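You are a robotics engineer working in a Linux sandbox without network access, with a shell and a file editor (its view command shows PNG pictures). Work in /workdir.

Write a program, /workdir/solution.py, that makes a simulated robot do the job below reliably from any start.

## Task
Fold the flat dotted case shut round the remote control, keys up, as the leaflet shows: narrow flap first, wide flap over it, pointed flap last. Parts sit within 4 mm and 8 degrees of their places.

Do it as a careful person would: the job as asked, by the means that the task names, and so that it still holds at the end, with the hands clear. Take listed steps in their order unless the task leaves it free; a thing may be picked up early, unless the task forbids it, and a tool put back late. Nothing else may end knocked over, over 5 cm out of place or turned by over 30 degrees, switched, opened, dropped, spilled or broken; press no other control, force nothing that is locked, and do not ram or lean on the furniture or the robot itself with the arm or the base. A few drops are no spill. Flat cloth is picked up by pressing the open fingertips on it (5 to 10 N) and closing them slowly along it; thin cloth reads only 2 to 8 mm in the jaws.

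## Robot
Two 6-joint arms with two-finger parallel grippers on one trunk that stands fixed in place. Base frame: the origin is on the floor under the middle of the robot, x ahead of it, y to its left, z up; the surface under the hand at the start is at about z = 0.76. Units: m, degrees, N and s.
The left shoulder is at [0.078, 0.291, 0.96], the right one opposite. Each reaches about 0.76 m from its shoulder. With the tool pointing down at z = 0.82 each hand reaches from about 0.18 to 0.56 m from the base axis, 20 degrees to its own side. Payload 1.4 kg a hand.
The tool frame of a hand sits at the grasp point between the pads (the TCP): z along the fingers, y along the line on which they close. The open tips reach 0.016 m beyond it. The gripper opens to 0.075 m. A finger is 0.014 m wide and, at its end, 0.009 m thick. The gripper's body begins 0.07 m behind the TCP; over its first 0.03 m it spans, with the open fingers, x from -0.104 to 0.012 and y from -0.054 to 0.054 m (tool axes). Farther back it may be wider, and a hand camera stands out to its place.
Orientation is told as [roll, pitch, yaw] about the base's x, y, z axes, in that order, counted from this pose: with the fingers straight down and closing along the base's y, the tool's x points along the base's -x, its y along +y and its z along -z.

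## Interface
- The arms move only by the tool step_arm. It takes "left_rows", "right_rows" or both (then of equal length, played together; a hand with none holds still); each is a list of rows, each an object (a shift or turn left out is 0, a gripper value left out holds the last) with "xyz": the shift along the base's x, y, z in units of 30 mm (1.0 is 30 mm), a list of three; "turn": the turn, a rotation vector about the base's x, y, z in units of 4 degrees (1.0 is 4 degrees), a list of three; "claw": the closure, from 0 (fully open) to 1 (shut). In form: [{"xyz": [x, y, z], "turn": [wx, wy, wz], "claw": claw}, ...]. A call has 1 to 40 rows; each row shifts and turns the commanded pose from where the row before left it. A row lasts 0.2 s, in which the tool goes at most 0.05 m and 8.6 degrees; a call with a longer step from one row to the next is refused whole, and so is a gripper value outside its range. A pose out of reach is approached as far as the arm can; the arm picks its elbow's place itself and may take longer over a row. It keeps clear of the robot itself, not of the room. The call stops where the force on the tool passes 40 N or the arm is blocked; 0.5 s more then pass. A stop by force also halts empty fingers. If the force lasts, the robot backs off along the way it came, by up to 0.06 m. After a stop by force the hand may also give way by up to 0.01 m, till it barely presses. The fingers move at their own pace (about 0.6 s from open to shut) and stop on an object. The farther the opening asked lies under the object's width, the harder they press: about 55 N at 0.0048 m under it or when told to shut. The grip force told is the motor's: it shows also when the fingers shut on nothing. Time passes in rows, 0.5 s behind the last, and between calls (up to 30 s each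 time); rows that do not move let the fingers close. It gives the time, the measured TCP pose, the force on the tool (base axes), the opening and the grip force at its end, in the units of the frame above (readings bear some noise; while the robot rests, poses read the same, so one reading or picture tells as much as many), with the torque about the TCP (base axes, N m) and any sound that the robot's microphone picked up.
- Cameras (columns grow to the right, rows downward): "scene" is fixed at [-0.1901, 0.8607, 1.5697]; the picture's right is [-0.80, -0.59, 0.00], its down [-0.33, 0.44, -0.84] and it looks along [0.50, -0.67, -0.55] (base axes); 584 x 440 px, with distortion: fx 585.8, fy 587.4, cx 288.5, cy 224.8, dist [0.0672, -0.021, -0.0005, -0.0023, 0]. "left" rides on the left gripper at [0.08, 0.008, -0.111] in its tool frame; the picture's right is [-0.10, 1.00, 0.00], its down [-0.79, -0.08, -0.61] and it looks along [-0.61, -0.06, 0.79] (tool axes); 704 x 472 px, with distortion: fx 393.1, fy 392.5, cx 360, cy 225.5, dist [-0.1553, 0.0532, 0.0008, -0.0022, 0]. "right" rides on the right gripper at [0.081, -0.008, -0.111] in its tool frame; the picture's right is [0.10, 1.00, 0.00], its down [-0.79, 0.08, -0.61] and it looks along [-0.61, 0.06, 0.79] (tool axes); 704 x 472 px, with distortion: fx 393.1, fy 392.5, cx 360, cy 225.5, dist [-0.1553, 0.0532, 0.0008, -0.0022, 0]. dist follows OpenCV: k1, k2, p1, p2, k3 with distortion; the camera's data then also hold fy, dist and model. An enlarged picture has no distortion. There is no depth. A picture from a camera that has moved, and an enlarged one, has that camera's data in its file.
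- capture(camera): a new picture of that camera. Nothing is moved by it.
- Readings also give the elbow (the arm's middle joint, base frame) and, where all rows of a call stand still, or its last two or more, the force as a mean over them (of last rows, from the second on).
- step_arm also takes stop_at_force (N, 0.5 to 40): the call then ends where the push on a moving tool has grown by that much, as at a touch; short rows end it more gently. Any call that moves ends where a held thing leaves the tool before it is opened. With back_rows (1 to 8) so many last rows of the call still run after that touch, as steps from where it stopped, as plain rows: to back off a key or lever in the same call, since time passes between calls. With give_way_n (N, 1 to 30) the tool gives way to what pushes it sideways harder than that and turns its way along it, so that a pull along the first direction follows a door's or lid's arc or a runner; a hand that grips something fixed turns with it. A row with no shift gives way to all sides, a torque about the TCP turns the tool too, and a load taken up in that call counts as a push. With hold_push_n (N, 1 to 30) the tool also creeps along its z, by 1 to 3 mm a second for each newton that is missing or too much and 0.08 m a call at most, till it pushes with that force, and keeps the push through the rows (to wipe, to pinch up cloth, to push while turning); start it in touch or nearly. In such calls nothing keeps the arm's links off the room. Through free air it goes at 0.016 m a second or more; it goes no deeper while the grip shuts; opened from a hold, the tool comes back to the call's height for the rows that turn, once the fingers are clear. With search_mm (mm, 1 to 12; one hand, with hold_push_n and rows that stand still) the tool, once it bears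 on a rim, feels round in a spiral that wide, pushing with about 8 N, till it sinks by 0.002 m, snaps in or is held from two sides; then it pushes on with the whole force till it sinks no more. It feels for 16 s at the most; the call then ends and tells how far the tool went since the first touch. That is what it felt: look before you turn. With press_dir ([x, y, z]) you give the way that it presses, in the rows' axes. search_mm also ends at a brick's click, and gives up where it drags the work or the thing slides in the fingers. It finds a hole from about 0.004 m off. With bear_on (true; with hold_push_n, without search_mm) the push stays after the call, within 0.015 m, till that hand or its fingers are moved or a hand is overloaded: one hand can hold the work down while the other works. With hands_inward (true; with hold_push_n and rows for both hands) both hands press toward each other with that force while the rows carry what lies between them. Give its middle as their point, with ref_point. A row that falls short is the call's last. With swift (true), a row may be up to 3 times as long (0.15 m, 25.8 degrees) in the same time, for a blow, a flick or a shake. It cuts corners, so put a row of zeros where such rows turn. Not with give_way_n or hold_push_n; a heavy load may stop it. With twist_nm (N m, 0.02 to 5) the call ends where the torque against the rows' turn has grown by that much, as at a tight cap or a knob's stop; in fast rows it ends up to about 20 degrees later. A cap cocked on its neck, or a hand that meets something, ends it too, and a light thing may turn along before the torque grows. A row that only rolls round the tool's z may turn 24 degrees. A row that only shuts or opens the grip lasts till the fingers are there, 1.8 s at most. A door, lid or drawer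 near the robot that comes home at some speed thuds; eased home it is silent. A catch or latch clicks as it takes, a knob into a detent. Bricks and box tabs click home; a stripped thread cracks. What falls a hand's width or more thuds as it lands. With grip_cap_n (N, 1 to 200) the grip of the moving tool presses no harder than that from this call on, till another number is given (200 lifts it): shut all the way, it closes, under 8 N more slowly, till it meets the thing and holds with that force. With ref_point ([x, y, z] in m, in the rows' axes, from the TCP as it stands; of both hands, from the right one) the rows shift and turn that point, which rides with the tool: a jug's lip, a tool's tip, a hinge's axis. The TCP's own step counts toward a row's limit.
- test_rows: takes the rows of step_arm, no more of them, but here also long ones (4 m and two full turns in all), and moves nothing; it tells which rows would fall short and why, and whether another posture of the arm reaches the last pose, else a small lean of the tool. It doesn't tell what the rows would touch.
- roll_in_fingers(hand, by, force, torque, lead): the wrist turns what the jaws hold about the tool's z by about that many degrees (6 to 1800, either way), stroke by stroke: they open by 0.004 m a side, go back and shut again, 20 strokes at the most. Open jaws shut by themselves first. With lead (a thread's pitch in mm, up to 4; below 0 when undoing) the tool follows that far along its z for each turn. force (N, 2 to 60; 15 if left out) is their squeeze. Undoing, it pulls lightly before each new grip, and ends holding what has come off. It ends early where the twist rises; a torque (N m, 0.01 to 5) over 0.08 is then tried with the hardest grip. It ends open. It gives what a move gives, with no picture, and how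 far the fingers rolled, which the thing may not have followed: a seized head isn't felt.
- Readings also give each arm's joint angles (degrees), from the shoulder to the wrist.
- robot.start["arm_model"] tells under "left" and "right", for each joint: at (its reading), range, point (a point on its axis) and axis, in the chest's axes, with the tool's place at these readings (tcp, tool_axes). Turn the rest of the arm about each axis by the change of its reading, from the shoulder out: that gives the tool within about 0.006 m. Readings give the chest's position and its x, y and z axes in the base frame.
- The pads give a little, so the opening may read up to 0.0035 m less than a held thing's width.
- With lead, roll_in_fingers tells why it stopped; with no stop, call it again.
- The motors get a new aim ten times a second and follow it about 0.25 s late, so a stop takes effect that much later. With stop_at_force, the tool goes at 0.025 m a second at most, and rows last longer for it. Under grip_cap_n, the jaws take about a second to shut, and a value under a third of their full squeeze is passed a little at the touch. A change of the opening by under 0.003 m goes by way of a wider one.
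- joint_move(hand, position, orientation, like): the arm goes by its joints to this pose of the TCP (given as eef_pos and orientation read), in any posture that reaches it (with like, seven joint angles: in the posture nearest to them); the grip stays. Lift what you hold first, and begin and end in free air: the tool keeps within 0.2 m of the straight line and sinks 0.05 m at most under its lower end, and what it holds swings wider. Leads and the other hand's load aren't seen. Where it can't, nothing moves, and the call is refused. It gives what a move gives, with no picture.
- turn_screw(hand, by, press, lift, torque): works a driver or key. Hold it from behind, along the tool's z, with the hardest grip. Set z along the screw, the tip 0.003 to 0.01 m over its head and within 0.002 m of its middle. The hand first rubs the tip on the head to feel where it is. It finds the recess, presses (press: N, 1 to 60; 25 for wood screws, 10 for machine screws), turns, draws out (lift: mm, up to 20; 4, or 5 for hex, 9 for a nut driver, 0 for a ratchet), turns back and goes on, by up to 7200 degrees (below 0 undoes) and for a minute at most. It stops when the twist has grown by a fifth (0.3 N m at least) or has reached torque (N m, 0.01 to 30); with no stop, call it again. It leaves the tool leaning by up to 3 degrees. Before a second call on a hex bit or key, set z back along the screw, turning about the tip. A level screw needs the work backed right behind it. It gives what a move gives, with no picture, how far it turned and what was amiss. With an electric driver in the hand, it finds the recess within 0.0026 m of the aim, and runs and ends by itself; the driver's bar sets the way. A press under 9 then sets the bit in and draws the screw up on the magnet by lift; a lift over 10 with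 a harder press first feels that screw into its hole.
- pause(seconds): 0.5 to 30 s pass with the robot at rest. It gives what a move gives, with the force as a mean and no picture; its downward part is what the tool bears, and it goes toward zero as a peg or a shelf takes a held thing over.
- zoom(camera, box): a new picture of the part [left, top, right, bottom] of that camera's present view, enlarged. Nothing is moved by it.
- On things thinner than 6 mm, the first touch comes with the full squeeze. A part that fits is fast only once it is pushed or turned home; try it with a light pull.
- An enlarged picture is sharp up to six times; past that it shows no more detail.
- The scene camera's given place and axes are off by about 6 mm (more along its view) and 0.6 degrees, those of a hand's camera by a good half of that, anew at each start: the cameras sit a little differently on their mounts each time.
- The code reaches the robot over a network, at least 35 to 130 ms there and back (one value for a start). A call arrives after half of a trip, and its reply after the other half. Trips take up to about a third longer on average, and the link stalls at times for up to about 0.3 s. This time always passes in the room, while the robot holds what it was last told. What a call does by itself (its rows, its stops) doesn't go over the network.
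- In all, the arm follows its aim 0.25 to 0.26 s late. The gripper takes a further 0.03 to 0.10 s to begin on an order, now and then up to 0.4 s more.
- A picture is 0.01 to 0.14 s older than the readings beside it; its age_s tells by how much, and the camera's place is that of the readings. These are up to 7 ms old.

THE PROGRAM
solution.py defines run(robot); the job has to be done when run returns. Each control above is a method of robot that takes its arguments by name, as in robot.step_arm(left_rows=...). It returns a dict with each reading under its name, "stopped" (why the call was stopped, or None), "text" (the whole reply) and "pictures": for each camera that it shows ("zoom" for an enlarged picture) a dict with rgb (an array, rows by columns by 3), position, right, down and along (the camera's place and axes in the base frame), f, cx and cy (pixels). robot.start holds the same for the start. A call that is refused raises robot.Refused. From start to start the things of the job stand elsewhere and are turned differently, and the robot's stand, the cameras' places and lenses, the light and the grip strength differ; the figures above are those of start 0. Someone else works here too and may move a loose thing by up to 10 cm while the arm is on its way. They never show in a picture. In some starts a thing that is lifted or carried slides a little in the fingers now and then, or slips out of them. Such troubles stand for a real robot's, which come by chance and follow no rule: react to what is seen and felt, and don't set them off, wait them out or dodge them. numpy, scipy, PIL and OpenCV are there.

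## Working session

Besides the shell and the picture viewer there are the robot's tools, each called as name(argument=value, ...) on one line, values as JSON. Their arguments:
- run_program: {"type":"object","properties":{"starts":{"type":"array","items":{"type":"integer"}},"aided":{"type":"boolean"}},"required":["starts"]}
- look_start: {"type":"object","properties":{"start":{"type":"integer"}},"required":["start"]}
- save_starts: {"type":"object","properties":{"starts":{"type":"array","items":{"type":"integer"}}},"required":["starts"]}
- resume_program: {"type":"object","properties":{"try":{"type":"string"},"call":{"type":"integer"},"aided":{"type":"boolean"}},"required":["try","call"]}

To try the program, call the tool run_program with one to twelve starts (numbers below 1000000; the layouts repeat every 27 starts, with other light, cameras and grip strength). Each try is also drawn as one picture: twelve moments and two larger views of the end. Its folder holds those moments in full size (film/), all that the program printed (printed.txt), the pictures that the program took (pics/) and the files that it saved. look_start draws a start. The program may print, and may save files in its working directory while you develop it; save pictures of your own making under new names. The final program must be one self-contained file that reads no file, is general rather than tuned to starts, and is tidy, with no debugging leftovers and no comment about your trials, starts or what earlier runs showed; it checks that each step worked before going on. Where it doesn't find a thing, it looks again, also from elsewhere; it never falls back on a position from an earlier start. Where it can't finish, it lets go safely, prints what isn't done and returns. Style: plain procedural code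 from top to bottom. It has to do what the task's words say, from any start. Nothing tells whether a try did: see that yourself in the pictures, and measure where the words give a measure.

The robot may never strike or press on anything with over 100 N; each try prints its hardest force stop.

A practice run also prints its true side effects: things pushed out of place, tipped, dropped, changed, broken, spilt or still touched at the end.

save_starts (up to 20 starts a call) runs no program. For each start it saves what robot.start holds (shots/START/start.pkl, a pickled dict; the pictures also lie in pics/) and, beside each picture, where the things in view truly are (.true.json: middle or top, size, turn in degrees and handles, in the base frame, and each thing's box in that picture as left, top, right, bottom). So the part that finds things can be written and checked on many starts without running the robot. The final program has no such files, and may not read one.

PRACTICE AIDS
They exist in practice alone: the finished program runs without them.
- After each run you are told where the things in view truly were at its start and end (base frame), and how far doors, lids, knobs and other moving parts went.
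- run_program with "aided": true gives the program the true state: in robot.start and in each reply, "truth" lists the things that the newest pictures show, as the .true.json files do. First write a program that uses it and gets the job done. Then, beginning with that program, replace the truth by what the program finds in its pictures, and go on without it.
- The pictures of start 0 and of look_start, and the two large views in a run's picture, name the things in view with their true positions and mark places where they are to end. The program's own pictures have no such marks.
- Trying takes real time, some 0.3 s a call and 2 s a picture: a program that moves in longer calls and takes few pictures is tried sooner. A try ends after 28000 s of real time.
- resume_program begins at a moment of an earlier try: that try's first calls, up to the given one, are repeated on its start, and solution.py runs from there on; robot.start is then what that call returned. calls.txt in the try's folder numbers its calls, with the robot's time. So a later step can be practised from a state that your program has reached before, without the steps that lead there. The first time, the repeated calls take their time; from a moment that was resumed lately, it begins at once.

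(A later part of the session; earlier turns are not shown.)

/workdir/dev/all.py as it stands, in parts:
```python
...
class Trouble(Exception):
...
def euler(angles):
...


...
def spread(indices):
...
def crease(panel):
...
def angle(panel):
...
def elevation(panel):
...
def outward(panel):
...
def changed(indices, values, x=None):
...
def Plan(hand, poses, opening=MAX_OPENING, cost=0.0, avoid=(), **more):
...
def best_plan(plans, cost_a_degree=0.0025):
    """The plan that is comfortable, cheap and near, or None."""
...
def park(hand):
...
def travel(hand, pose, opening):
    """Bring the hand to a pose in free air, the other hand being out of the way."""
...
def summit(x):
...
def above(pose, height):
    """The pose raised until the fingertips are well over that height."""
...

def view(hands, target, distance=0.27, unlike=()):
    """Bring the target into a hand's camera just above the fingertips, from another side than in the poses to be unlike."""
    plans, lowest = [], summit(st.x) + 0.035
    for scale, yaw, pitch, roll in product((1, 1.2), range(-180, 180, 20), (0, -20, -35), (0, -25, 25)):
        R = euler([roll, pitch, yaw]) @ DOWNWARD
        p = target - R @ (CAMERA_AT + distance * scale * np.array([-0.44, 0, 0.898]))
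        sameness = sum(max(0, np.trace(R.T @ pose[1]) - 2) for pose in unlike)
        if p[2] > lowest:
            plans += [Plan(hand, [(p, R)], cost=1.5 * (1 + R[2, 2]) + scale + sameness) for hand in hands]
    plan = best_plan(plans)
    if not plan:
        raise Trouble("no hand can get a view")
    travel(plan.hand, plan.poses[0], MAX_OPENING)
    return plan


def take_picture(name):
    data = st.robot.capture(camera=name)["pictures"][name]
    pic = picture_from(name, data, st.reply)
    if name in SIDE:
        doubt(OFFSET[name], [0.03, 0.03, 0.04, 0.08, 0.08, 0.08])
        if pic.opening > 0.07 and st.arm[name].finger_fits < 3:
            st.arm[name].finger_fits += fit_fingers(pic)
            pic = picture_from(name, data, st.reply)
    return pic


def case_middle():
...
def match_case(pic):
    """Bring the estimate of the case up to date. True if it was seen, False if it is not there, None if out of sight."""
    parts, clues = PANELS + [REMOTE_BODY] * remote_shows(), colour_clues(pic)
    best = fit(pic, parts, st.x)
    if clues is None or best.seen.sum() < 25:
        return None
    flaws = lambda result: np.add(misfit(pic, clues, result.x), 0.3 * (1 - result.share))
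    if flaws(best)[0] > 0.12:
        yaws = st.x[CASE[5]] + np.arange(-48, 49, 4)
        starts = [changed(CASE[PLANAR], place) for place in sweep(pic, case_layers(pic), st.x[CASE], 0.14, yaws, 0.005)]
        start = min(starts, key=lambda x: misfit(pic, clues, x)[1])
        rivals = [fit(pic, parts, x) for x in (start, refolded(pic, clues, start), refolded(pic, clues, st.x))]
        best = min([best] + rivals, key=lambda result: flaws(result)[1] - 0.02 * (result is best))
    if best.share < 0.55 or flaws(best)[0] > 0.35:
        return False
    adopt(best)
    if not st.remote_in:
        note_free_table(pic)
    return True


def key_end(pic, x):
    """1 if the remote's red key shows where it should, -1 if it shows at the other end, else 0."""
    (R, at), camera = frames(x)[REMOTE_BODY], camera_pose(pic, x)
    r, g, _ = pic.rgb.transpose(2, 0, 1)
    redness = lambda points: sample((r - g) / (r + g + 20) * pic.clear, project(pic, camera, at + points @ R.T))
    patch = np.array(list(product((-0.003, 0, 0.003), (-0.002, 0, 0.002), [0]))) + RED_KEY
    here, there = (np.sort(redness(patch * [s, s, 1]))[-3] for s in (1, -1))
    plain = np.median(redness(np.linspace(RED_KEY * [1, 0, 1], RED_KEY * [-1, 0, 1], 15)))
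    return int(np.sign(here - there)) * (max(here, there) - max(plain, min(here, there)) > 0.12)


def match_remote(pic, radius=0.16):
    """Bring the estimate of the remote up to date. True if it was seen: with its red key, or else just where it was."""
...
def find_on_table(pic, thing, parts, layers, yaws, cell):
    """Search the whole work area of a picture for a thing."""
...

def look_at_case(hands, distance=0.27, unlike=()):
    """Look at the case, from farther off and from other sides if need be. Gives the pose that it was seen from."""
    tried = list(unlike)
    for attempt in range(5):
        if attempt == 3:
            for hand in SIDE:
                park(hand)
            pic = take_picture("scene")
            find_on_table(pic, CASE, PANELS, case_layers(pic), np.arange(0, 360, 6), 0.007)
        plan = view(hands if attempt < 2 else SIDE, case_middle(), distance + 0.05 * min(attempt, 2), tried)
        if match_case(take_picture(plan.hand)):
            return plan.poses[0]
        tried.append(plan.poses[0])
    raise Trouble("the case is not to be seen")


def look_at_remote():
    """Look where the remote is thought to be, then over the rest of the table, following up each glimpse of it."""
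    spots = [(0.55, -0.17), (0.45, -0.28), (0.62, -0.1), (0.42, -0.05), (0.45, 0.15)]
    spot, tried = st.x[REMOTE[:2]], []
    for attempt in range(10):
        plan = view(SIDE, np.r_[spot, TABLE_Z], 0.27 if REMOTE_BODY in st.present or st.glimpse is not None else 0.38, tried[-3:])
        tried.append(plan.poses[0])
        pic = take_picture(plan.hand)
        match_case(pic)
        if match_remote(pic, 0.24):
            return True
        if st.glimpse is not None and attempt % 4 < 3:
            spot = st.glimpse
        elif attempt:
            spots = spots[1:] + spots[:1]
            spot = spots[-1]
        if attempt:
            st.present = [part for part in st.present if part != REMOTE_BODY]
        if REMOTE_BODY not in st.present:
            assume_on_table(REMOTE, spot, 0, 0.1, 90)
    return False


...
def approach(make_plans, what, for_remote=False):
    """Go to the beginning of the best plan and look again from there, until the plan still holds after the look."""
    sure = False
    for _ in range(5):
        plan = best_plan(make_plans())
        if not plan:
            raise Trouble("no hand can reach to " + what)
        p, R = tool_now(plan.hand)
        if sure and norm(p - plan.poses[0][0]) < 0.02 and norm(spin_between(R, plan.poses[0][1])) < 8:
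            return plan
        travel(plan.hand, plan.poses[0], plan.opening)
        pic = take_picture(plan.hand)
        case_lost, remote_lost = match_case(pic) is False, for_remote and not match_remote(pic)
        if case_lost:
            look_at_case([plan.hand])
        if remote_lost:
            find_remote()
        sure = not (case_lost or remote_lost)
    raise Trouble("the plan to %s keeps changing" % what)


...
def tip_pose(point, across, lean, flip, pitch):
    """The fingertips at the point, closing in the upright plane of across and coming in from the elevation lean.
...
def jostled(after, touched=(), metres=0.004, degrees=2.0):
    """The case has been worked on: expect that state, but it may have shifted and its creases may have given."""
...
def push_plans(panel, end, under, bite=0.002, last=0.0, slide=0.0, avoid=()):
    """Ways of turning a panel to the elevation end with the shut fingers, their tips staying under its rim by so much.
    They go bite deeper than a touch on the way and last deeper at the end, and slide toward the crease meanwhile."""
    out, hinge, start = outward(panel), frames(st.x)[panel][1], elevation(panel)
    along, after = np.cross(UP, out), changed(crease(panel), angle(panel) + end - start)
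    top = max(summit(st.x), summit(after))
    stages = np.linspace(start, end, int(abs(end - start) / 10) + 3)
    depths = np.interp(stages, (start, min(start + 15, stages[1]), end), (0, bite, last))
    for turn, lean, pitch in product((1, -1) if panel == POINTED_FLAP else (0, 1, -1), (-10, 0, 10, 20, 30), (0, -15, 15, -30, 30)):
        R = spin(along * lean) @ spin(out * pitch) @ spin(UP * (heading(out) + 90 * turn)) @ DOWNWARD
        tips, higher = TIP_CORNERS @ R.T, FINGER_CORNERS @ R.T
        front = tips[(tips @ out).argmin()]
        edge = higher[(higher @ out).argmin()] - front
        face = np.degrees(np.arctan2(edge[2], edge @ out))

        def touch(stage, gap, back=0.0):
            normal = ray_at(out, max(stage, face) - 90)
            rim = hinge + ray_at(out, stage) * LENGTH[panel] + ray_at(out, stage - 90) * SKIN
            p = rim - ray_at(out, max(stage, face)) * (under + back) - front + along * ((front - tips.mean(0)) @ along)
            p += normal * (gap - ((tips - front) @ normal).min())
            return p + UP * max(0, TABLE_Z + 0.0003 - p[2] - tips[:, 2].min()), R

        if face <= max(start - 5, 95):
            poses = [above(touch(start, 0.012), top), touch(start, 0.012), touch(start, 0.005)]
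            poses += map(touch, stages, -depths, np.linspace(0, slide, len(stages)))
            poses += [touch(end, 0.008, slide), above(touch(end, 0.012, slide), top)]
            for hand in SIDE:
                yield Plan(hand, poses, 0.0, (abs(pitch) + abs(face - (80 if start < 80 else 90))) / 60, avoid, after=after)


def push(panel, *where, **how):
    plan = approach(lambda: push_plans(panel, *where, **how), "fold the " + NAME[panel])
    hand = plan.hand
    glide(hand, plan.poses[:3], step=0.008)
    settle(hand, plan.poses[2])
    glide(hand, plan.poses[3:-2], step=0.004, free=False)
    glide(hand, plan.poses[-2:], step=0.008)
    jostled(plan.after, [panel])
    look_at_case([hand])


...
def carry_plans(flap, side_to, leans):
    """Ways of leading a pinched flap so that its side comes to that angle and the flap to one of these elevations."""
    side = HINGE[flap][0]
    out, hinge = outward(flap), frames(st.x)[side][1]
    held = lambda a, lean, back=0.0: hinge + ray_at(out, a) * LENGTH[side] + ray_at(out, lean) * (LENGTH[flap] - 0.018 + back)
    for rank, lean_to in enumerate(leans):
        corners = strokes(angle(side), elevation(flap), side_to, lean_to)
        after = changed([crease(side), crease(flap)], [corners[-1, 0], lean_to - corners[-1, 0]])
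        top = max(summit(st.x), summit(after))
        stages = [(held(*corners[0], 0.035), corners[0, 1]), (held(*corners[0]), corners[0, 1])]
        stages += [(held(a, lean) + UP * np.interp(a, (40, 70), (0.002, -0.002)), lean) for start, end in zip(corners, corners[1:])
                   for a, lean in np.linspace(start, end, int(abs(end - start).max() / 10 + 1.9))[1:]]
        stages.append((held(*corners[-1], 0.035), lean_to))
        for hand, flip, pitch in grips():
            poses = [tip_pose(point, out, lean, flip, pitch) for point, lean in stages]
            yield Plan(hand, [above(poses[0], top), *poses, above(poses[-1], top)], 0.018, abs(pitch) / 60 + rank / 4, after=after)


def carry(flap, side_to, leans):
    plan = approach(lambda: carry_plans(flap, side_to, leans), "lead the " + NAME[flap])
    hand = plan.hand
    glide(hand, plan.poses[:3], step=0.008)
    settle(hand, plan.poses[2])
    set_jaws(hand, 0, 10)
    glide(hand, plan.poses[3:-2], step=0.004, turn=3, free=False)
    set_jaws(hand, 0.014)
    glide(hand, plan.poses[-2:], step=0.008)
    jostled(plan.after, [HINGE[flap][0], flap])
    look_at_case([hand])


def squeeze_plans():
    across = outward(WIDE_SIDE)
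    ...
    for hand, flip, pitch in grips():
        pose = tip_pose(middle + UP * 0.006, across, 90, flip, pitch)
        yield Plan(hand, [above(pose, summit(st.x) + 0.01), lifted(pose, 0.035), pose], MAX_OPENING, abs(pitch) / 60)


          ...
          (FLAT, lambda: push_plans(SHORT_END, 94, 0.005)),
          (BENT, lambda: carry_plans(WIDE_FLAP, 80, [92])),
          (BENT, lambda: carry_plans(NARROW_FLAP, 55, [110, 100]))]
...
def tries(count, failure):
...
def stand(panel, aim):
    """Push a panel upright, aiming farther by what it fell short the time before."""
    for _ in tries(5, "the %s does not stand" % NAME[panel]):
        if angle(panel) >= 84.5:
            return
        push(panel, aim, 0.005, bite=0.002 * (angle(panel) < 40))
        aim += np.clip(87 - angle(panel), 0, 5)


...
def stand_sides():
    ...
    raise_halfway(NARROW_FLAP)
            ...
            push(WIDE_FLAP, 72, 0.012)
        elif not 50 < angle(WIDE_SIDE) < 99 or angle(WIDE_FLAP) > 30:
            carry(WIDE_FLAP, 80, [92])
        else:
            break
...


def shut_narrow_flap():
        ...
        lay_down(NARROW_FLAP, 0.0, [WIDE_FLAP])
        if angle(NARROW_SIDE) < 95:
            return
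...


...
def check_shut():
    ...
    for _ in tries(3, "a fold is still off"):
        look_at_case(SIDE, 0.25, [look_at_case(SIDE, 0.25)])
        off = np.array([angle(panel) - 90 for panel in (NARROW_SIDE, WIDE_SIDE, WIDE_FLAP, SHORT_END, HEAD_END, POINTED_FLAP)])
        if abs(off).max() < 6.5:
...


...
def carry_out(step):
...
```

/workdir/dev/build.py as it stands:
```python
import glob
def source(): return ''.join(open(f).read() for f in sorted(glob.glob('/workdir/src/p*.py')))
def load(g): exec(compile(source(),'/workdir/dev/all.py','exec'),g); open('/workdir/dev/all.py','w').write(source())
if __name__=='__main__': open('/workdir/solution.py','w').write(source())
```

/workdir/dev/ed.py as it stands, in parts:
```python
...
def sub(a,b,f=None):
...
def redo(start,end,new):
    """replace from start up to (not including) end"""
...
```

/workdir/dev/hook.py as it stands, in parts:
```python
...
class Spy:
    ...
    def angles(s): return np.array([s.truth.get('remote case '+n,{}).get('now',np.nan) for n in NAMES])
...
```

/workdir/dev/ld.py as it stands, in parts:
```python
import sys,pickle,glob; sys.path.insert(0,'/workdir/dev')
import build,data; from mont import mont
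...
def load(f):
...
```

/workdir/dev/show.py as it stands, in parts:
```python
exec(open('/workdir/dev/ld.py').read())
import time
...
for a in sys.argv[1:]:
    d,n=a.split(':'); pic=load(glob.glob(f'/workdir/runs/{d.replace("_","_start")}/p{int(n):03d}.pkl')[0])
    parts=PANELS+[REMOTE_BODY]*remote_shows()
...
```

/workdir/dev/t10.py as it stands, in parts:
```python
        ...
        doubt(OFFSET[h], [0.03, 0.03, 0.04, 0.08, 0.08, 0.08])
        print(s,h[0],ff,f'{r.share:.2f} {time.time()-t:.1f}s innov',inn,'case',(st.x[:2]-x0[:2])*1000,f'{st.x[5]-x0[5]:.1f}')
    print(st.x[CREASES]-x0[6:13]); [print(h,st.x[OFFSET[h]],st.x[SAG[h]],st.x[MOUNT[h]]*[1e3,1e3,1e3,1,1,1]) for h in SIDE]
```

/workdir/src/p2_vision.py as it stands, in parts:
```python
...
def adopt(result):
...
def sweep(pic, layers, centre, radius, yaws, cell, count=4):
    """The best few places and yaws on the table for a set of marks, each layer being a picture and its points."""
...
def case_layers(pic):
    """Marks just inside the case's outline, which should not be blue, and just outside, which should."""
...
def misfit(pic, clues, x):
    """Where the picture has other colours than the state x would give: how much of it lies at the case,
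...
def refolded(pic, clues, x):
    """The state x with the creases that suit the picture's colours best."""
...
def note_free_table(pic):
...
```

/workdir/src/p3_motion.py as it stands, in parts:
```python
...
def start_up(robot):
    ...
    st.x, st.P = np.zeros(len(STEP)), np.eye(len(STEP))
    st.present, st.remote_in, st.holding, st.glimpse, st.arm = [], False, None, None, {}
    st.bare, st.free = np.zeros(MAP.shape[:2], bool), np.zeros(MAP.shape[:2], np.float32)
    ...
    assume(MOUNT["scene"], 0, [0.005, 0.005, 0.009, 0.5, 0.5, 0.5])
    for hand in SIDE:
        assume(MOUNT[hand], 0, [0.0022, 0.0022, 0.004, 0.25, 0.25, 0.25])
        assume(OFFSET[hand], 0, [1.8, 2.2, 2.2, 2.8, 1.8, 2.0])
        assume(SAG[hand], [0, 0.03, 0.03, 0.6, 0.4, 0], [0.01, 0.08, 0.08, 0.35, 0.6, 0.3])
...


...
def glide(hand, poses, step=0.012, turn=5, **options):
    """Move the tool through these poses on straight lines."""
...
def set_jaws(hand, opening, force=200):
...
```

View /tmp/a.png

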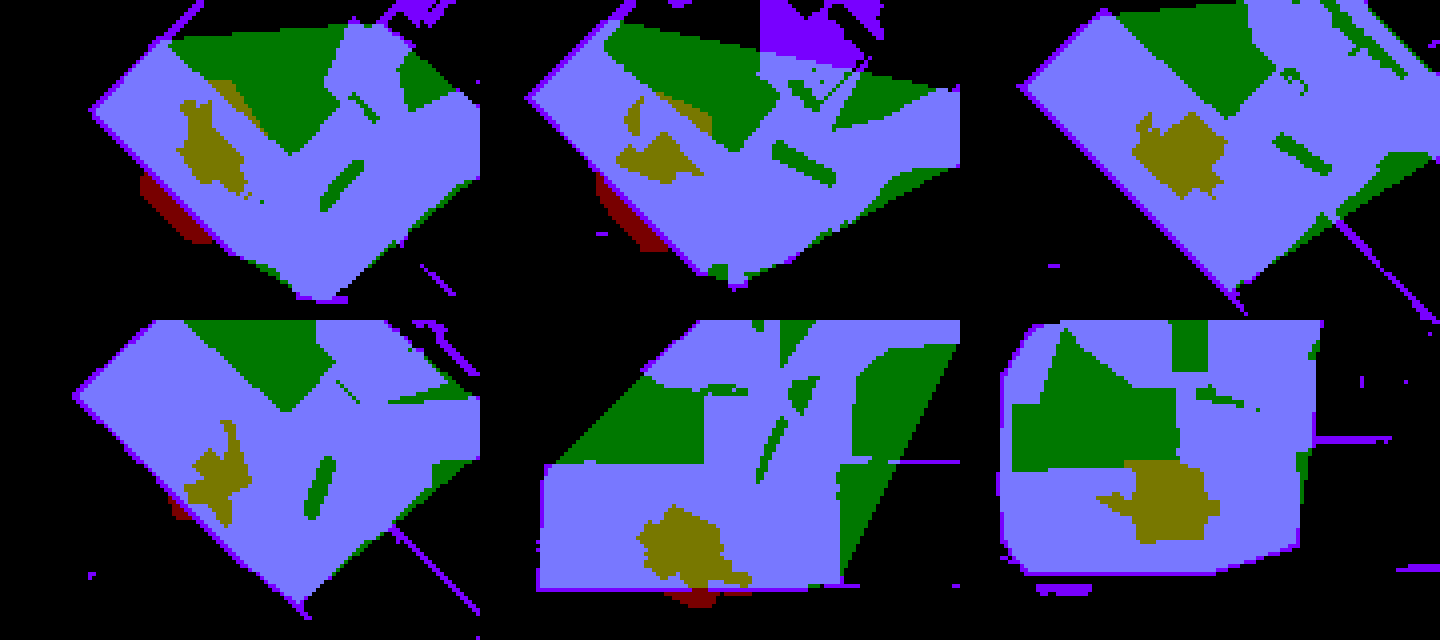

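```bash
cd /workdir && cat > /tmp/e.py <<'EOF'
import sys; sys.path.insert(0,'/workdir/dev')
from ed import *
redo('def view(hands, target','def take_picture(name):','''def view(hands, target, distance=0.27, unlike=(), facing=0 * UP):
    """Bring the target into a hand's camera just above the fingertips: from the side that it is facing,
    and from another side than in the poses to be unlike."""
    plans, lowest = [], summit(st.x) + 0.035
    for scale, yaw, pitch, roll in product((1, 1.2), range(-180, 180, 20), (0, -20, -35), (0, -25, 25)):
        R = euler([roll, pitch, yaw]) @ DOWNWARD
        sight = R @ [-0.44, 0, 0.898]
        p = target - R @ CAMERA_AT - distance * scale * sight
        cost = 1.5 * (1 + R[2, 2]) + scale + 2 * max(0, sight @ facing) + sum(max(0, np.trace(R.T @ pose[1]) - 2) for pose in unlike)
        if p[2] > lowest:
            plans += [Plan(hand, [(p, R)], cost=cost) for hand in hands]
    plan = best_plan(plans)
    if not plan:
        raise Trouble("no hand can get a view")
    travel(plan.hand, plan.poses[0], MAX_OPENING)
    return plan


''')
redo('    flaws = lambda result: np.add(misfit','def key_end(pic, x):','''    flaws = lambda result: np.add(misfit(pic, clues, result.x), 0.3 * (1 - result.share))
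    starts = [refolded(pic, clues, best.x)]
    if flaws(best)[0] > 0.12:
        yaws = st.x[CASE[5]] + np.arange(-48, 49, 4)
        places = [changed(CASE[PLANAR], place) for place in sweep(pic, case_layers(pic), st.x[CASE], 0.14, yaws, 0.005)]
        shifted = min(places, key=lambda x: misfit(pic, clues, x)[1])
        starts += [shifted, refolded(pic, clues, shifted), refolded(pic, clues, st.x)]
    rivals = [fit(pic, parts, x) for x in starts if (abs(x - best.x) / STEP).max() > 50]
    best = min([best] + rivals, key=lambda result: flaws(result)[1] - 0.02 * (result is best))
    if best.share < 0.55 or best.share < 0.78 and flaws(best)[0] > 0.35:
        return False
    adopt(best)
    st.seen_by = pic.name
    if not st.remote_in:
        note_free_table(pic)
    return True


''')
redo('def look_at_case(hands','def look_at_remote():','''def look_at_case(hands, distance=0.27, unlike=(), panel=BASE):
    """Look at the case and that panel of it, from farther off and from other sides if need be.
    Gives the pose that it was seen from."""
    tried, found = list(unlike), True
    for attempt in range(5):
        if attempt == 3:
            for hand in SIDE:
                park(hand)
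            pic = take_picture("scene")
            find_on_table(pic, CASE, PANELS, case_layers(pic), np.arange(0, 360, 6), 0.007)
        facing = 0 * UP if panel == BASE else outward(panel)
        target = case_middle() + 0.06 * facing * abs(facing @ outward(HEAD_END))
        plan = view(hands if attempt < 2 else SIDE, target, distance + 0.05 * min(attempt, 2) * (not found), tried, facing)
        found = match_case(take_picture(plan.hand))
        if found and (panel == BASE or attempt > 1 or spread(crease(panel)) < 4):
            return plan.poses[0]
        tried.append(plan.poses[0])
    raise Trouble("the case is not to be seen")


''')
sub('''        case_lost, remote_lost = match_case(pic) is False, for_remote and not match_remote(pic)
''','''        case_lost = match_case(pic) is False or not for_remote and st.seen_by != plan.hand
        remote_lost = for_remote and not match_remote(pic)
''')
sub("st.present, st.remote_in, st.holding, st.glimpse, st.arm = [], False, None, None, {}","st.present, st.remote_in, st.holding, st.glimpse, st.seen_by, st.arm = [], False, None, None, None, {}")
sub('''    jostled(plan.after, [panel])
    look_at_case([hand])''','''    jostled(plan.after, [panel])
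    look_at_case([hand], panel=panel)''')
sub('''    jostled(plan.after, [HINGE[flap][0], flap])
    look_at_case([hand])''','''    jostled(plan.after, [HINGE[flap][0], flap])
    look_at_case([hand], panel=HINGE[flap][0])''')
# push
sub('''    depths = np.interp(stages, (start, min(start + 15, stages[1]), end), (0, bite, last))
    for turn, lean, pitch in product((1, -1) if panel == POINTED_FLAP else (0, 1, -1), (-10, 0, 10, 20, 30), (0, -15, 15, -30, 30)):''',
'''    depths = np.interp(stages, (start, min(start + 15, stages[1]), end), (bite * 0.7 * (start < 20), bite, last))
    flap = next((child for child in HINGE if HINGE[child][0] == panel), None)
    overhang = max(0, LENGTH[flap] * np.cos(np.radians(elevation(flap)))) if flap else 0
    best_face = min(80 if start < 80 else 90, elevation(flap) - 8 if flap else 90)
    for turn, lean, pitch in product((1, -1) if panel == POINTED_FLAP else (0, 1, -1), range(-10, 41, 10), (0, -15, 15, -30, 30)):''')
sub('''            poses = [above(touch(start, 0.012), top), touch(start, 0.012), touch(start, 0.005)]
''','''            beside = touch(start, 0.012)[0] + out * overhang, R
            poses = [above(beside, top), beside, touch(start, 0.005)]
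''')
sub("(abs(pitch) + abs(face - (80 if start < 80 else 90))) / 60","(abs(pitch) + abs(face - best_face)) / 60")
sub("np.interp(a, (40, 70), (0.002, -0.002))","np.interp(a, (40, 70), (0.002, 0))")
sub("(BENT, lambda: carry_plans(WIDE_FLAP, 80, [92])),","(BENT, lambda: carry_plans(WIDE_FLAP, 62, [80])),")
sub('''        elif not 50 < angle(WIDE_SIDE) < 99 or angle(WIDE_FLAP) > 30:
            carry(WIDE_FLAP, 80, [92])''','''        elif not 45 < angle(WIDE_SIDE) < 99 or angle(WIDE_FLAP) > 30:
            carry(WIDE_FLAP, 62, [80])''')
sub('''    for _ in tries(5, "the %s does not stand" % NAME[panel]):
        if angle(panel) >= 84.5:
            return
        push(panel, aim, 0.005, bite=0.002 * (angle(panel) < 40))
        aim += np.clip(87 - angle(panel), 0, 5)
''','''    for attempt in tries(6, "the %s does not stand" % NAME[panel]):
        if angle(panel) >= 84.5:
            return
        push(panel, aim, 0.005, bite=(0.002 + 0.001 * attempt) * (angle(panel) < 40))
        aim += np.clip(87 - angle(panel), 0, 5) * (angle(panel) > 40)
''')
# squeeze
sub("pose = tip_pose(middle + UP * 0.006, across, 90, flip, pitch)","pose = tip_pose(middle + UP * 0.005, across, 90, flip, pitch)")
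sub('''    set_jaws(hand, 0, 10)
    set_jaws(hand, MAX_OPENING)
    glide(hand, plan.poses[:1])''','''    for opening in (0.066, 0.0615, 0.0578, MAX_OPENING):
        set_jaws(hand, opening)
    glide(hand, plan.poses[:1])''')
sub("if angle(NARROW_SIDE) < 95:","if angle(NARROW_SIDE) < 94.5:")
sub('''        look_at_case(SIDE, 0.25, [look_at_case(SIDE, 0.25)])
''','''        look_at_case(["left"], panel=SHORT_END)
        look_at_case(["right"], panel=HEAD_END)
''')
sub('''    for hand in SIDE:
        carry_out(lambda: park(hand))
    print(''','''    print(''')
EOF
python3 /tmp/e.py && python3 - <<'EOF'
exec(open('/workdir/dev/ld.py').read())
import time
def tst(a):
    d,n=a.split(':'); f=glob.glob(f'/workdir/runs/{d.replace("_","_start")}/p{int(n):03d}.pkl')[0]
    pic=load(f); st.bare=st.free>0; st.seen_by=None
    b=st.x[CREASES].copy(); t=time.time(); r=match_case(pic); print(a,r,b.round(),'->',st.x[CREASES].round(),'sp',spread(CREASES).round(),'T',pic.angles.round(),f'{time.time()-t:.1f}s')
for a in ['029_3:125','029_6:208','029_6:297']: tst(a)
EOF
```

```text
029_3:125 True [44. 64. 57. 35. 14. 10. 14.] -> [44. 64. 57. 35. 14. 10. 14.] sp [1. 1. 1. 1. 1. 2. 2.] T [43. 64. 57. 35. 14. 10. 13.] 6.5s
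029_6:208 True [ 91. 101.  91.  90.  93.  10.  13.] -> [ 91. 100.  91.  90.  97.  11.  12.] sp [4. 4. 2. 1. 2. 1. 2.] T [92. 92. 90. 90.  8. 10. 13.] 2.3s
029_6:297 True [92. 95. 89. 91. 97. 95. 88.] -> [92. 95. 91. 91.  7. 95. 88.] sp [6. 5. 3. 1. 3. 1. 3.] T [92. 92. 90. 90.  8. 91. 90.] 5.8s
```

```bash
cd /workdir && nproc && free -g | head -2 && cat > dev/regress.py <<'EOF'
# offline: rerun match_case on saved pictures, list large crease errors
exec(open('/workdir/dev/ld.py').read())
from multiprocessing import Pool
def one(f):
    try:
        pic=load(f)
        if pic.name=='scene' or np.isnan(pic.angles).any() or st.holding: return None
        if not hasattr(st,'bare'): st.bare=st.free>0; st.seen_by=None
        b=st.x[CREASES].copy(); r=match_case(pic)
        return f[14:],r,b,st.x[CREASES].copy(),pic.angles,spread(CREASES)
    except Exception as e: return f[14:],'ERR '+repr(e),0*np.ones(7),0*np.ones(7),0*np.ones(7),0*np.ones(7)
fs=sorted(f for p in sys.argv[1:] for f in glob.glob(f'/workdir/runs/{p}*/p*.pkl'))
cv2.setNumThreads(1)
with Pool(3) as p: R=[r for r in p.map(one,fs,4) if r]
print(len(R),'pictures; True',sum(r[1] is True for r in R),'False',sum(r[1] is False for r in R),'None',sum(r[1] is None for r in R))
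for f,r,b,e,t,s in R:
    err=abs(e-t); 
    if t[2]+t[3]>150: err[1]=0
    if r not in(True,None) or r and err.max()>7 : print(f,r,b.round(),'->',e.round(),'T',t.round())
EOF
OMP_NUM_THREADS=1 OPENBLAS_NUM_THREADS=1 nohup python3 dev/regress.py 029 > /tmp/reg.txt 2>&1 &
```

```text
2
               total        used        free      shared  buff/cache   available
Mem:               3           0           3           0           0           3
```

run_program(starts=[10,11,12,14,15,17], aided=true)

```text
start 10: the program ran to its end; ended at 690 s after 245 calls; force stops 0; side effects: none; picture: runs/030_start10/film.png
truly, at the start (base frame, m): red dotted remote case middle [0.554, 0.15, 0.762], turned -127.0 degrees; remote control middle [0.517, -0.173, 0.769], turned -150.0 degrees; remote case pointed flap middle [0.467, 0.033, 0.781], turned to 14.0 degrees (shut 90.0, open 0.0); yellow striped lining middle [0.167, -0.299, 0.78]; pressing board middle [0.166, -0.293, 0.768], turned -135.0 degrees; remote case head end middle [0.489, 0.063, 0.765], turned to 13.9 degrees (shut 90.0, open 0.0); needle bar middle [0.394, -0.45, 0.955], slid to 0.0 (shut -0.001, open 0.028); foot pressure screw middle [0.406, -0.462, 1.018], turned to 120.0 degrees (shut 0.0, open 240.0); red dotted remote cover middle [0.432, -0.43, 0.831]; presser foot middle [0.404, -0.461, 0.896], slid to 0.0022 (shut 0.0, open 0.011); remote case narrow flap middle [0.499, 0.191, 0.778], turned to 14.0 degrees (shut 90.0, open 0.0); remote case narrow side middle [0.523, 0.173, 0.765], turned to 13.8 degrees (shut 90.0, open 0.0); remote case wide side middle [0.586, 0.126, 0.765], turned to 13.7 degrees (shut 90.0, open 0.0); remote case wide flap middle [0.616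, 0.103, 0.781], turned to 14.0 degrees (shut 90.0, open 0.0)
truly, at the end (base frame, m): remote case pointed flap middle [0.388, 0.014, 0.793], turned to 89.4 degrees (shut 90.0, open 0.0); remote case head end middle [0.37, -0.003, 0.777], turned to 91.2 degrees (shut 90.0, open 0.0); remote case wide side middle [0.455, 0.042, 0.775], turned to 90.4 degrees (shut 90.0, open 0.0); remote case wide flap middle [0.436, 0.061, 0.789], turned to 90.1 degrees (shut 90.0, open 0.0); remote case narrow flap middle [0.433, 0.065, 0.784], turned to 94.8 degrees (shut 90.0, open 0.0); remote case narrow side middle [0.418, 0.081, 0.773], turned to 89.0 degrees (shut 90.0, open 0.0); remote case short end middle [0.504, 0.126, 0.776], turned to 88.7 degrees (shut 90.0, open 0.0); pressing board middle [0.166, -0.293, 0.768], turned -135.0 degrees; yellow striped lining middle [0.167, -0.299, 0.78]; leaflet middle [0.764, 0.057, 0.893], turned -140.0 degrees; red dotted remote cover middle [0.432, -0.43, 0.831]; needle bar middle [0.394, -0.45, 0.955], slid to 0.0 (shut -0.001, open 0.028); presser foot middle [0.404, -0.461, 0.896], slid to 0.0022 (shut 0.0, open 0.011); foot pressure screw middle [0.406, -0.462, 1.018], turned to 120.0 degrees (shut 0.0, open 240.0)
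truly, parts that move: remote case pointed flap turns from 90 (shut) to 0 (open) degrees: 14 at the start, 12.9 to 89.4 on the way, 89.4 at the end; remote case head end turns from 90 (shut) to 0 (open) degrees: 13.9 at the start, 8.4 to 91.2 on the way, 91.2 at the end; needle bar slides from -1 (shut) to 28 (open) mm: 0 at the start, 0 to 0 on the way, 0 at the end; foot pressure screw turns from 0 (shut) to 240 (open) degrees: 120 at the start, 120 to 120 on the way, 120 at the end; presser foot slides from 0 (shut) to 11 (open) mm: 2.2 at the start, 2.2 to 2.2 on the way, 2.2 at the end; remote case narrow flap turns from 90 (shut) to 0 (open) degrees: 14 at the start, 13.8 to 97 on the way, 94.8 at the end; remote case narrow side turns from 90 (shut) to 0 (open) degrees: 13.8 at the start, 2 to 89 on the way, 89 at the end; remote case wide side turns from 90 (shut) to 0 (open) degrees: 13.7 at the start, 0 to 90.4 on the way, 90.4 at the end
The case is shut.

start 11: the program ran to its end; ended at 543 s after 196 calls; force stops 0; side effects: none; picture: runs/030_start11/film.png
truly, at the start (base frame, m): red dotted remote case middle [0.333, 0.114, 0.762], turned 124.0 degrees; remote control middle [0.494, -0.176, 0.769], turned -137.0 degrees; remote case wide flap middle [0.268, 0.071, 0.78], turned to 13.9 degrees (shut 90.0, open 0.0); remote case wide side middle [0.299, 0.092, 0.765], turned to 12.7 degrees (shut 90.0, open 0.0); remote case narrow flap middle [0.391, 0.153, 0.777], turned to 13.9 degrees (shut 90.0, open 0.0); remote case narrow side middle [0.365, 0.136, 0.764], turned to 13.1 degrees (shut 90.0, open 0.0); remote case head end middle [0.273, 0.204, 0.765], turned to 13.5 degrees (shut 90.0, open 0.0); remote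 case pointed flap middle [0.252, 0.235, 0.78], turned to 14.0 degrees (shut 90.0, open 0.0); yellow striped lining middle [0.379, -0.494, 0.78]; pressing board middle [0.375, -0.49, 0.768], turned -90.0 degrees; remote case short end middle [0.392, 0.026, 0.765], turned to 14.0 degrees (shut 90.0, open 0.0); leaflet middle [0.582, 0.2, 0.893], turned -85.0 degrees; bed latch middle [0.553, -0.679, 0.83], turned to 0.0 degrees (shut 0.0, open 90.0); presser foot middle [0.661, -0.44, 0.896], slid to 0.0022 (shut 0.0, open 0.011); sewing machine middle [0.663, -0.597, 0.913], turned to -0.0 degrees (shut 0.0, open 48.0); red dotted remote cover middle [0.659, -0.399, 0.831]
truly, at the end (base frame, m): red dotted remote case middle [0.341, 0.01, 0.762], turned 56.0 degrees; remote control middle [0.341, 0.011, 0.772], turned 145.0 degrees; remote case wide flap middle [0.336, 0.014, 0.788], turned to 105.0 degrees (shut 90.0, open 0.0); remote case narrow flap middle [0.343, 0.009, 0.784], turned to 83.2 degrees (shut 90.0, open 0.0); remote case short end middle [0.281, -0.078, 0.764], turned to 10.4 degrees (shut 90.0, open 0.0); remote case narrow side middle [0.362, -0.004, 0.773], turned to 98.6 degrees (shut 90.0, open 0.0); remote case wide side middle [0.316, 0.027, 0.775], turned to 74.8 degrees (shut 90.0, open 0.0); remote case head end middle [0.402, 0.1, 0.764], turned to 10.1 degrees (shut 90.0, open 0.0); remote case pointed flap middle [0.424, 0.131, 0.777], turned to 12.9 degrees (shut 90.0, open 0.0); leaflet middle [0.582, 0.2, 0.893], turned -85.0 degrees; pressing board middle [0.375, -0.49, 0.768], turned -90.0 degrees; yellow striped lining middle [0.379, -0.494, 0.78]
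truly, parts that move: remote case wide flap turns from 90 (shut) to 0 (open) degrees: 13.9 at the start, 10.9 to 105 on the way, 105 at the end; remote case wide side turns from 90 (shut) to 0 (open) degrees: 12.7 at the start, 0 to 90.7 on the way, 74.8 at the end; remote case narrow flap turns from 90 (shut) to 0 (open) degrees: 13.9 at the start, 13.4 to 83.2 on the way, 83.2 at the end; remote case narrow side turns from 90 (shut) to 0 (open) degrees: 13.1 at the start, -0.1 to 98.6 on the way, 98.6 at the end; remote case head end turns from 90 (shut) to 0 (open) degrees: 13.5 at the start, 10.1 to 13.5 on the way, 10.1 at the end; remote case pointed flap turns from 90 (shut) to 0 (open) degrees: 14 at the start, 12.9 to 14 on the way, 12.9 at the end; remote case short end turns from 90 (shut) to 0 (open) degrees: 14 at the start, 10.4 to 14 on the way, 10.4 at the end; bed latch turns from 0 (shut) to 90 (open) degrees: 0 at the start, 0 to 0 on the way, 0 at the end
Setback: no hand can reach to fold the narrow flap
Setback: no hand can reach to fold the narrow flap
Setback: no hand can reach to fold the narrow flap
Not done: shut narrow flap, shut wide flap, stand ends, shut pointed flap, check shut

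start 12: the program ran to its end; ended at 719 s after 256 calls; force stops 0; side effects: none; picture: runs/030_start12/film.png
truly, at the start (base frame, m): red dotted remote case middle [0.484, 0.109, 0.762], turned -133.0 degrees; remote control middle [0.473, -0.148, 0.769], turned 102.0 degrees; remote case narrow flap middle [0.434, 0.157, 0.778], turned to 14.0 degrees (shut 90.0, open 0.0); remote case pointed flap middle [0.385, 0.004, 0.781], turned to 14.0 degrees (shut 90.0, open 0.0); remote case narrow side middle [0.456, 0.136, 0.765], turned to 13.8 degrees (shut 90.0, open 0.0); remote case head end middle [0.41, 0.031, 0.765], turned to 13.9 degrees (shut 90.0, open 0.0); remote case wide side middle [0.513, 0.082, 0.765], turned to 13.7 degrees (shut 90.0, open 0.0); remote case wide flap middle [0.541, 0.056, 0.781], turned to 14.0 degrees (shut 90.0, open 0.0); remote case short end middle [0.557, 0.187, 0.765], turned to 14.0 degrees (shut 90.0, open 0.0); yellow striped lining middle [0.096, -0.299, 0.78]; pressing board middle [0.096, -0.293, 0.768], turned -135.0 degrees; red dotted remote cover middle [0.361, -0.43, 0.831]; leaflet middle [0.719, 0.096, 0.893], turned -129.0 degrees
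truly, at the end (base frame, m): remote case pointed flap middle [0.365, 0.11, 0.793], turned to 89.4 degrees (shut 90.0, open 0.0); remote case head end middle [0.347, 0.093, 0.777], turned to 91.2 degrees (shut 90.0, open 0.0); remote case wide side middle [0.433, 0.136, 0.775], turned to 91.6 degrees (shut 90.0, open 0.0); remote case wide flap middle [0.414, 0.156, 0.789], turned to 88.9 degrees (shut 90.0, open 0.0); remote case narrow flap middle [0.412, 0.159, 0.784], turned to 91.9 degrees (shut 90.0, open 0.0); remote case narrow side middle [0.397, 0.175, 0.773], turned to 91.4 degrees (shut 90.0, open 0.0); remote case short end middle [0.484, 0.218, 0.776], turned to 90.6 degrees (shut 90.0, open 0.0); leaflet middle [0.719, 0.096, 0.893], turned -129.0 degrees
truly, parts that move: remote case narrow flap turns from 90 (shut) to 0 (open) degrees: 14 at the start, 13.5 to 91.9 on the way, 91.9 at the end; remote case pointed flap turns from 90 (shut) to 0 (open) degrees: 14 at the start, 12.8 to 89.4 on the way, 89.4 at the end; remote case narrow side turns from 90 (shut) to 0 (open) degrees: 13.8 at the start, 0.3 to 91.4 on the way, 91.4 at the end; remote case head end turns from 90 (shut) to 0 (open) degrees: 13.9 at the start, 1.8 to 91.2 on the way, 91.2 at the end; remote case wide side turns from 90 (shut) to 0 (open) degrees: 13.7 at the start, -1.1 to 97.5 on the way, 91.6 at the end; remote case wide flap turns from 90 (shut) to 0 (open) degrees: 14 at the start, 7.4 to 88.9 on the way, 88.9 at the end; remote case short end turns from 90 (shut) to 0 (open) degrees: 14 at the start, 13.7 to 91.2 on the way, 90.6 at the end; sewing machine turns from 0 (shut) to 48 (open) degrees: -0 at the start, -0 to -0 on the way, -0 at the end
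The case is shut.

start 14: the program ran to its end; ended at 837 s after 346 calls; force stops 0; side effects: none; picture: runs/030_start14/film.png
truly, at the start (base frame, m): red dotted remote case middle [0.429, 0.155, 0.762], turned 99.0 degrees; remote control middle [0.634, -0.141, 0.769], turned 137.0 degrees; remote case wide flap middle [0.352, 0.143, 0.78], turned to 13.9 degrees (shut 90.0, open 0.0); remote case wide side middle [0.389, 0.149, 0.765], turned to 12.7 degrees (shut 90.0, open 0.0); remote case pointed flap middle [0.406, 0.299, 0.78], turned to 14.0 degrees (shut 90.0, open 0.0); yellow striped lining middle [0.479, -0.494, 0.78]; remote case head end middle [0.412, 0.262, 0.765], turned to 13.5 degrees (shut 90.0, open 0.0); pressing board middle [0.475, -0.49, 0.768], turned -90.0 degrees; remote case narrow side middle [0.467, 0.161, 0.764], turned to 13.1 degrees (shut 90.0, open 0.0); remote case narrow flap middle [0.498, 0.166, 0.777], turned to 13.9 degrees (shut 90.0, open 0.0); remote case short end middle [0.446, 0.05, 0.765], turned to 14.0 degrees (shut 90.0, open 0.0); leaflet middle [0.636, 0.198, 0.893], turned -87.0 degrees
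truly, at the end (base frame, m): remote case wide flap middle [0.375, 0.034, 0.789], turned to 91.7 degrees (shut 90.0, open 0.0); remote case wide side middle [0.352, 0.049, 0.775], turned to 88.7 degrees (shut 90.0, open 0.0); remote case pointed flap middle [0.413, 0.09, 0.793], turned to 89.4 degrees (shut 90.0, open 0.0); remote case head end middle [0.427, 0.111, 0.777], turned to 91.2 degrees (shut 90.0, open 0.0); remote case short end middle [0.323, -0.043, 0.776], turned to 90.7 degrees (shut 90.0, open 0.0); leaflet middle [0.636, 0.198, 0.893], turned -87.0 degrees
truly, parts that move: remote case wide flap turns from 90 (shut) to 0 (open) degrees: 13.9 at the start, 10.6 to 105 on the way, 91.7 at the end; remote case wide side turns from 90 (shut) to 0 (open) degrees: 12.7 at the start, -0.1 to 97.8 on the way, 88.7 at the end; remote case pointed flap turns from 90 (shut) to 0 (open) degrees: 14 at the start, 12.6 to 89.5 on the way, 89.4 at the end; remote case head end turns from 90 (shut) to 0 (open) degrees: 13.5 at the start, 7.4 to 91.2 on the way, 91.2 at the end; remote case narrow side turns from 90 (shut) to 0 (open) degrees: 13.1 at the start, -0.1 to 93.5 on the way, 93.5 at the end; remote case narrow flap turns from 90 (shut) to 0 (open) degrees: 13.9 at the start, 13.2 to 94.5 on the way, 90.3 at the end; remote case short end turns from 90 (shut) to 0 (open) degrees: 14 at the start, 13.6 to 91.2 on the way, 90.7 at the end; thread tension nut turns from 0 (shut) to 240 (open) degrees: 120 at the start, 120 to 120 on the way, 120 at the end
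Setback: the wide flap does not lie flat
The case is shut.

start 15: the program ran to its end; ended at 748 s after 283 calls; force stops 0; side effects: none; picture: runs/030_start15/film.png
truly, at the start (base frame, m): red dotted remote case middle [0.501, 0.109, 0.762], turned -122.0 degrees; remote control middle [0.421, -0.25, 0.769], turned 81.0 degrees; foot pressure screw middle [0.336, -0.532, 1.018], turned to 120.0 degrees (shut 0.0, open 240.0); presser foot middle [0.334, -0.531, 0.896], slid to 0.0022 (shut 0.0, open 0.011); sewing machine middle [0.223, -0.644, 0.913], turned to -0.0 degrees (shut 0.0, open 48.0); red dotted remote cover middle [0.361, -0.501, 0.831]; red thread spool middle [0.171, -0.679, 1.033], turned -135.0 degrees; stitch length lever middle [0.126, -0.65, 0.908], slid to 0.027 (shut 0.0, open 0.041); sewing machine base middle [0.233, -0.623, 0.792], turned -135.0 degrees; winder spindle shaft middle [0.121, -0.728, 1.036], turned to -0.0 degrees (shut 0.0, open 360.0); bed latch middle [0.089, -0.624, 0.83], turned to 0.0 degrees (shut 0.0, open 90.0); yellow striped lining middle [0.096, -0.37, 0.78]; pressing board middle [0.096, -0.364, 0.768], turned -135.0 degrees; hand wheel middle [0.104, -0.745, 0.978], turned to 0.0 degrees (shut 0.0, open 360.0); accessory box lid middle [0.085, -0.761, 0.827], turned to -0.0 degrees (shut 0.0, open 125.0); remote case narrow flap middle [0.442, 0.146, 0.778], turned to 14.0 degrees (shut 90.0, open 0.0)
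truly, at the end (base frame, m): remote case pointed flap middle [0.374, 0.03, 0.793], turned to 89.4 degrees (shut 90.0, open 0.0); remote case head end middle [0.354, 0.015, 0.777], turned to 91.2 degrees (shut 90.0, open 0.0); remote case wide side middle [0.444, 0.049, 0.775], turned to 89.9 degrees (shut 90.0, open 0.0); remote case wide flap middle [0.427, 0.071, 0.789], turned to 90.6 degrees (shut 90.0, open 0.0); remote case narrow flap middle [0.425, 0.074, 0.784], turned to 92.0 degrees (shut 90.0, open 0.0); remote case narrow side middle [0.412, 0.092, 0.773], turned to 91.8 degrees (shut 90.0, open 0.0); remote case short end middle [0.502, 0.126, 0.776], turned to 90.7 degrees (shut 90.0, open 0.0); leaflet middle [0.723, -0.019, 0.893], turned -138.0 degrees; finished green remote cover middle [0.715, -0.34, 0.765]
truly, parts that move: foot pressure screw turns from 0 (shut) to 240 (open) degrees: 120 at the start, 120 to 120 on the way, 120 at the end; presser foot slides from 0 (shut) to 11 (open) mm: 2.2 at the start, 2.2 to 2.2 on the way, 2.2 at the end; sewing machine turns from 0 (shut) to 48 (open) degrees: -0 at the start, -0 to -0 on the way, -0 at the end; stitch length lever slides from 0 (shut) to 41 (open) mm: 27 at the start, 27 to 27 on the way, 27 at the end; winder spindle shaft turns from 0 (shut) to 360 (open) degrees: -0 at the start, -0 to -0 on the way, -0 at the end; bed latch turns from 0 (shut) to 90 (open) degrees: 0 at the start, 0 to 0 on the way, 0 at the end; hand wheel turns from 0 (shut) to 360 (open) degrees: 0 at the start, 0 to 0 on the way, 0 at the end; accessory box lid turns from 0 (shut) to 125 (open) degrees: -0 at the start, -0 to -0 on the way, -0 at the end
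The case is shut.

start 17: the program ran to its end; ended at 837 s after 304 calls; force stops 0; side effects: none; picture: runs/030_start17/film.png
truly, at the start (base frame, m): red dotted remote case middle [0.397, 0.051, 0.762], turned -137.0 degrees; remote control middle [0.621, -0.111, 0.769], turned 14.0 degrees; remote case narrow flap middle [0.349, 0.101, 0.777], turned to 13.9 degrees (shut 90.0, open 0.0); remote case pointed flap middle [0.291, -0.05, 0.78], turned to 14.0 degrees (shut 90.0, open 0.0); remote case narrow side middle [0.37, 0.078, 0.764], turned to 13.1 degrees (shut 90.0, open 0.0); remote case head end middle [0.318, -0.024, 0.765], turned to 13.5 degrees (shut 90.0, open 0.0); remote case wide side middle [0.424, 0.021, 0.765], turned to 12.7 degrees (shut 90.0, open 0.0); remote case short end middle [0.474, 0.124, 0.765], turned to 14.0 degrees (shut 90.0, open 0.0); remote case wide flap middle [0.45, -0.006, 0.78], turned to 13.9 degrees (shut 90.0, open 0.0); leaflet middle [0.637, 0.254, 0.893], turned -93.0 degrees; yellow striped lining middle [0.43, -0.444, 0.78]; pressing board middle [0.425, -0.44, 0.768], turned -90.0 degrees
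truly, at the end (base frame, m): remote case pointed flap middle [0.387, -0.053, 0.793], turned to 89.4 degrees (shut 90.0, open 0.0); remote case head end middle [0.4, -0.075, 0.777], turned to 91.2 degrees (shut 90.0, open 0.0); remote case wide flap middle [0.353, 0.005, 0.789], turned to 90.0 degrees (shut 90.0, open 0.0); remote case narrow flap middle [0.35, 0.003, 0.784], turned to 93.0 degrees (shut 90.0, open 0.0); remote case narrow side middle [0.331, -0.008, 0.773], turned to 90.8 degrees (shut 90.0, open 0.0); remote case short end middle [0.308, 0.086, 0.776], turned to 90.7 degrees (shut 90.0, open 0.0); pressing board middle [0.425, -0.44, 0.768], turned -90.0 degrees; yellow striped lining middle [0.43, -0.444, 0.78]; leaflet middle [0.637, 0.254, 0.893], turned -93.0 degrees
truly, parts that move: remote case narrow flap turns from 90 (shut) to 0 (open) degrees: 13.9 at the start, 13.4 to 93 on the way, 93 at the end; remote case pointed flap turns from 90 (shut) to 0 (open) degrees: 14 at the start, 12.7 to 89.4 on the way, 89.4 at the end; remote case narrow side turns from 90 (shut) to 0 (open) degrees: 13.1 at the start, 0 to 91.3 on the way, 90.8 at the end; remote case head end turns from 90 (shut) to 0 (open) degrees: 13.5 at the start, 0.4 to 91.2 on the way, 91.2 at the end; remote case wide side turns from 90 (shut) to 0 (open) degrees: 12.7 at the start, 0 to 90.4 on the way, 90.4 at the end; remote case short end turns from 90 (shut) to 0 (open) degrees: 14 at the start, 13.7 to 91.2 on the way, 90.7 at the end; remote case wide flap turns from 90 (shut) to 0 (open) degrees: 13.9 at the start, 9.8 to 93.3 on the way, 90 at the end; needle bar slides from -1 (shut) to 28 (open) mm: 0 at the start, 0 to 0 on the way, 0 at the end
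The case is shut.
```

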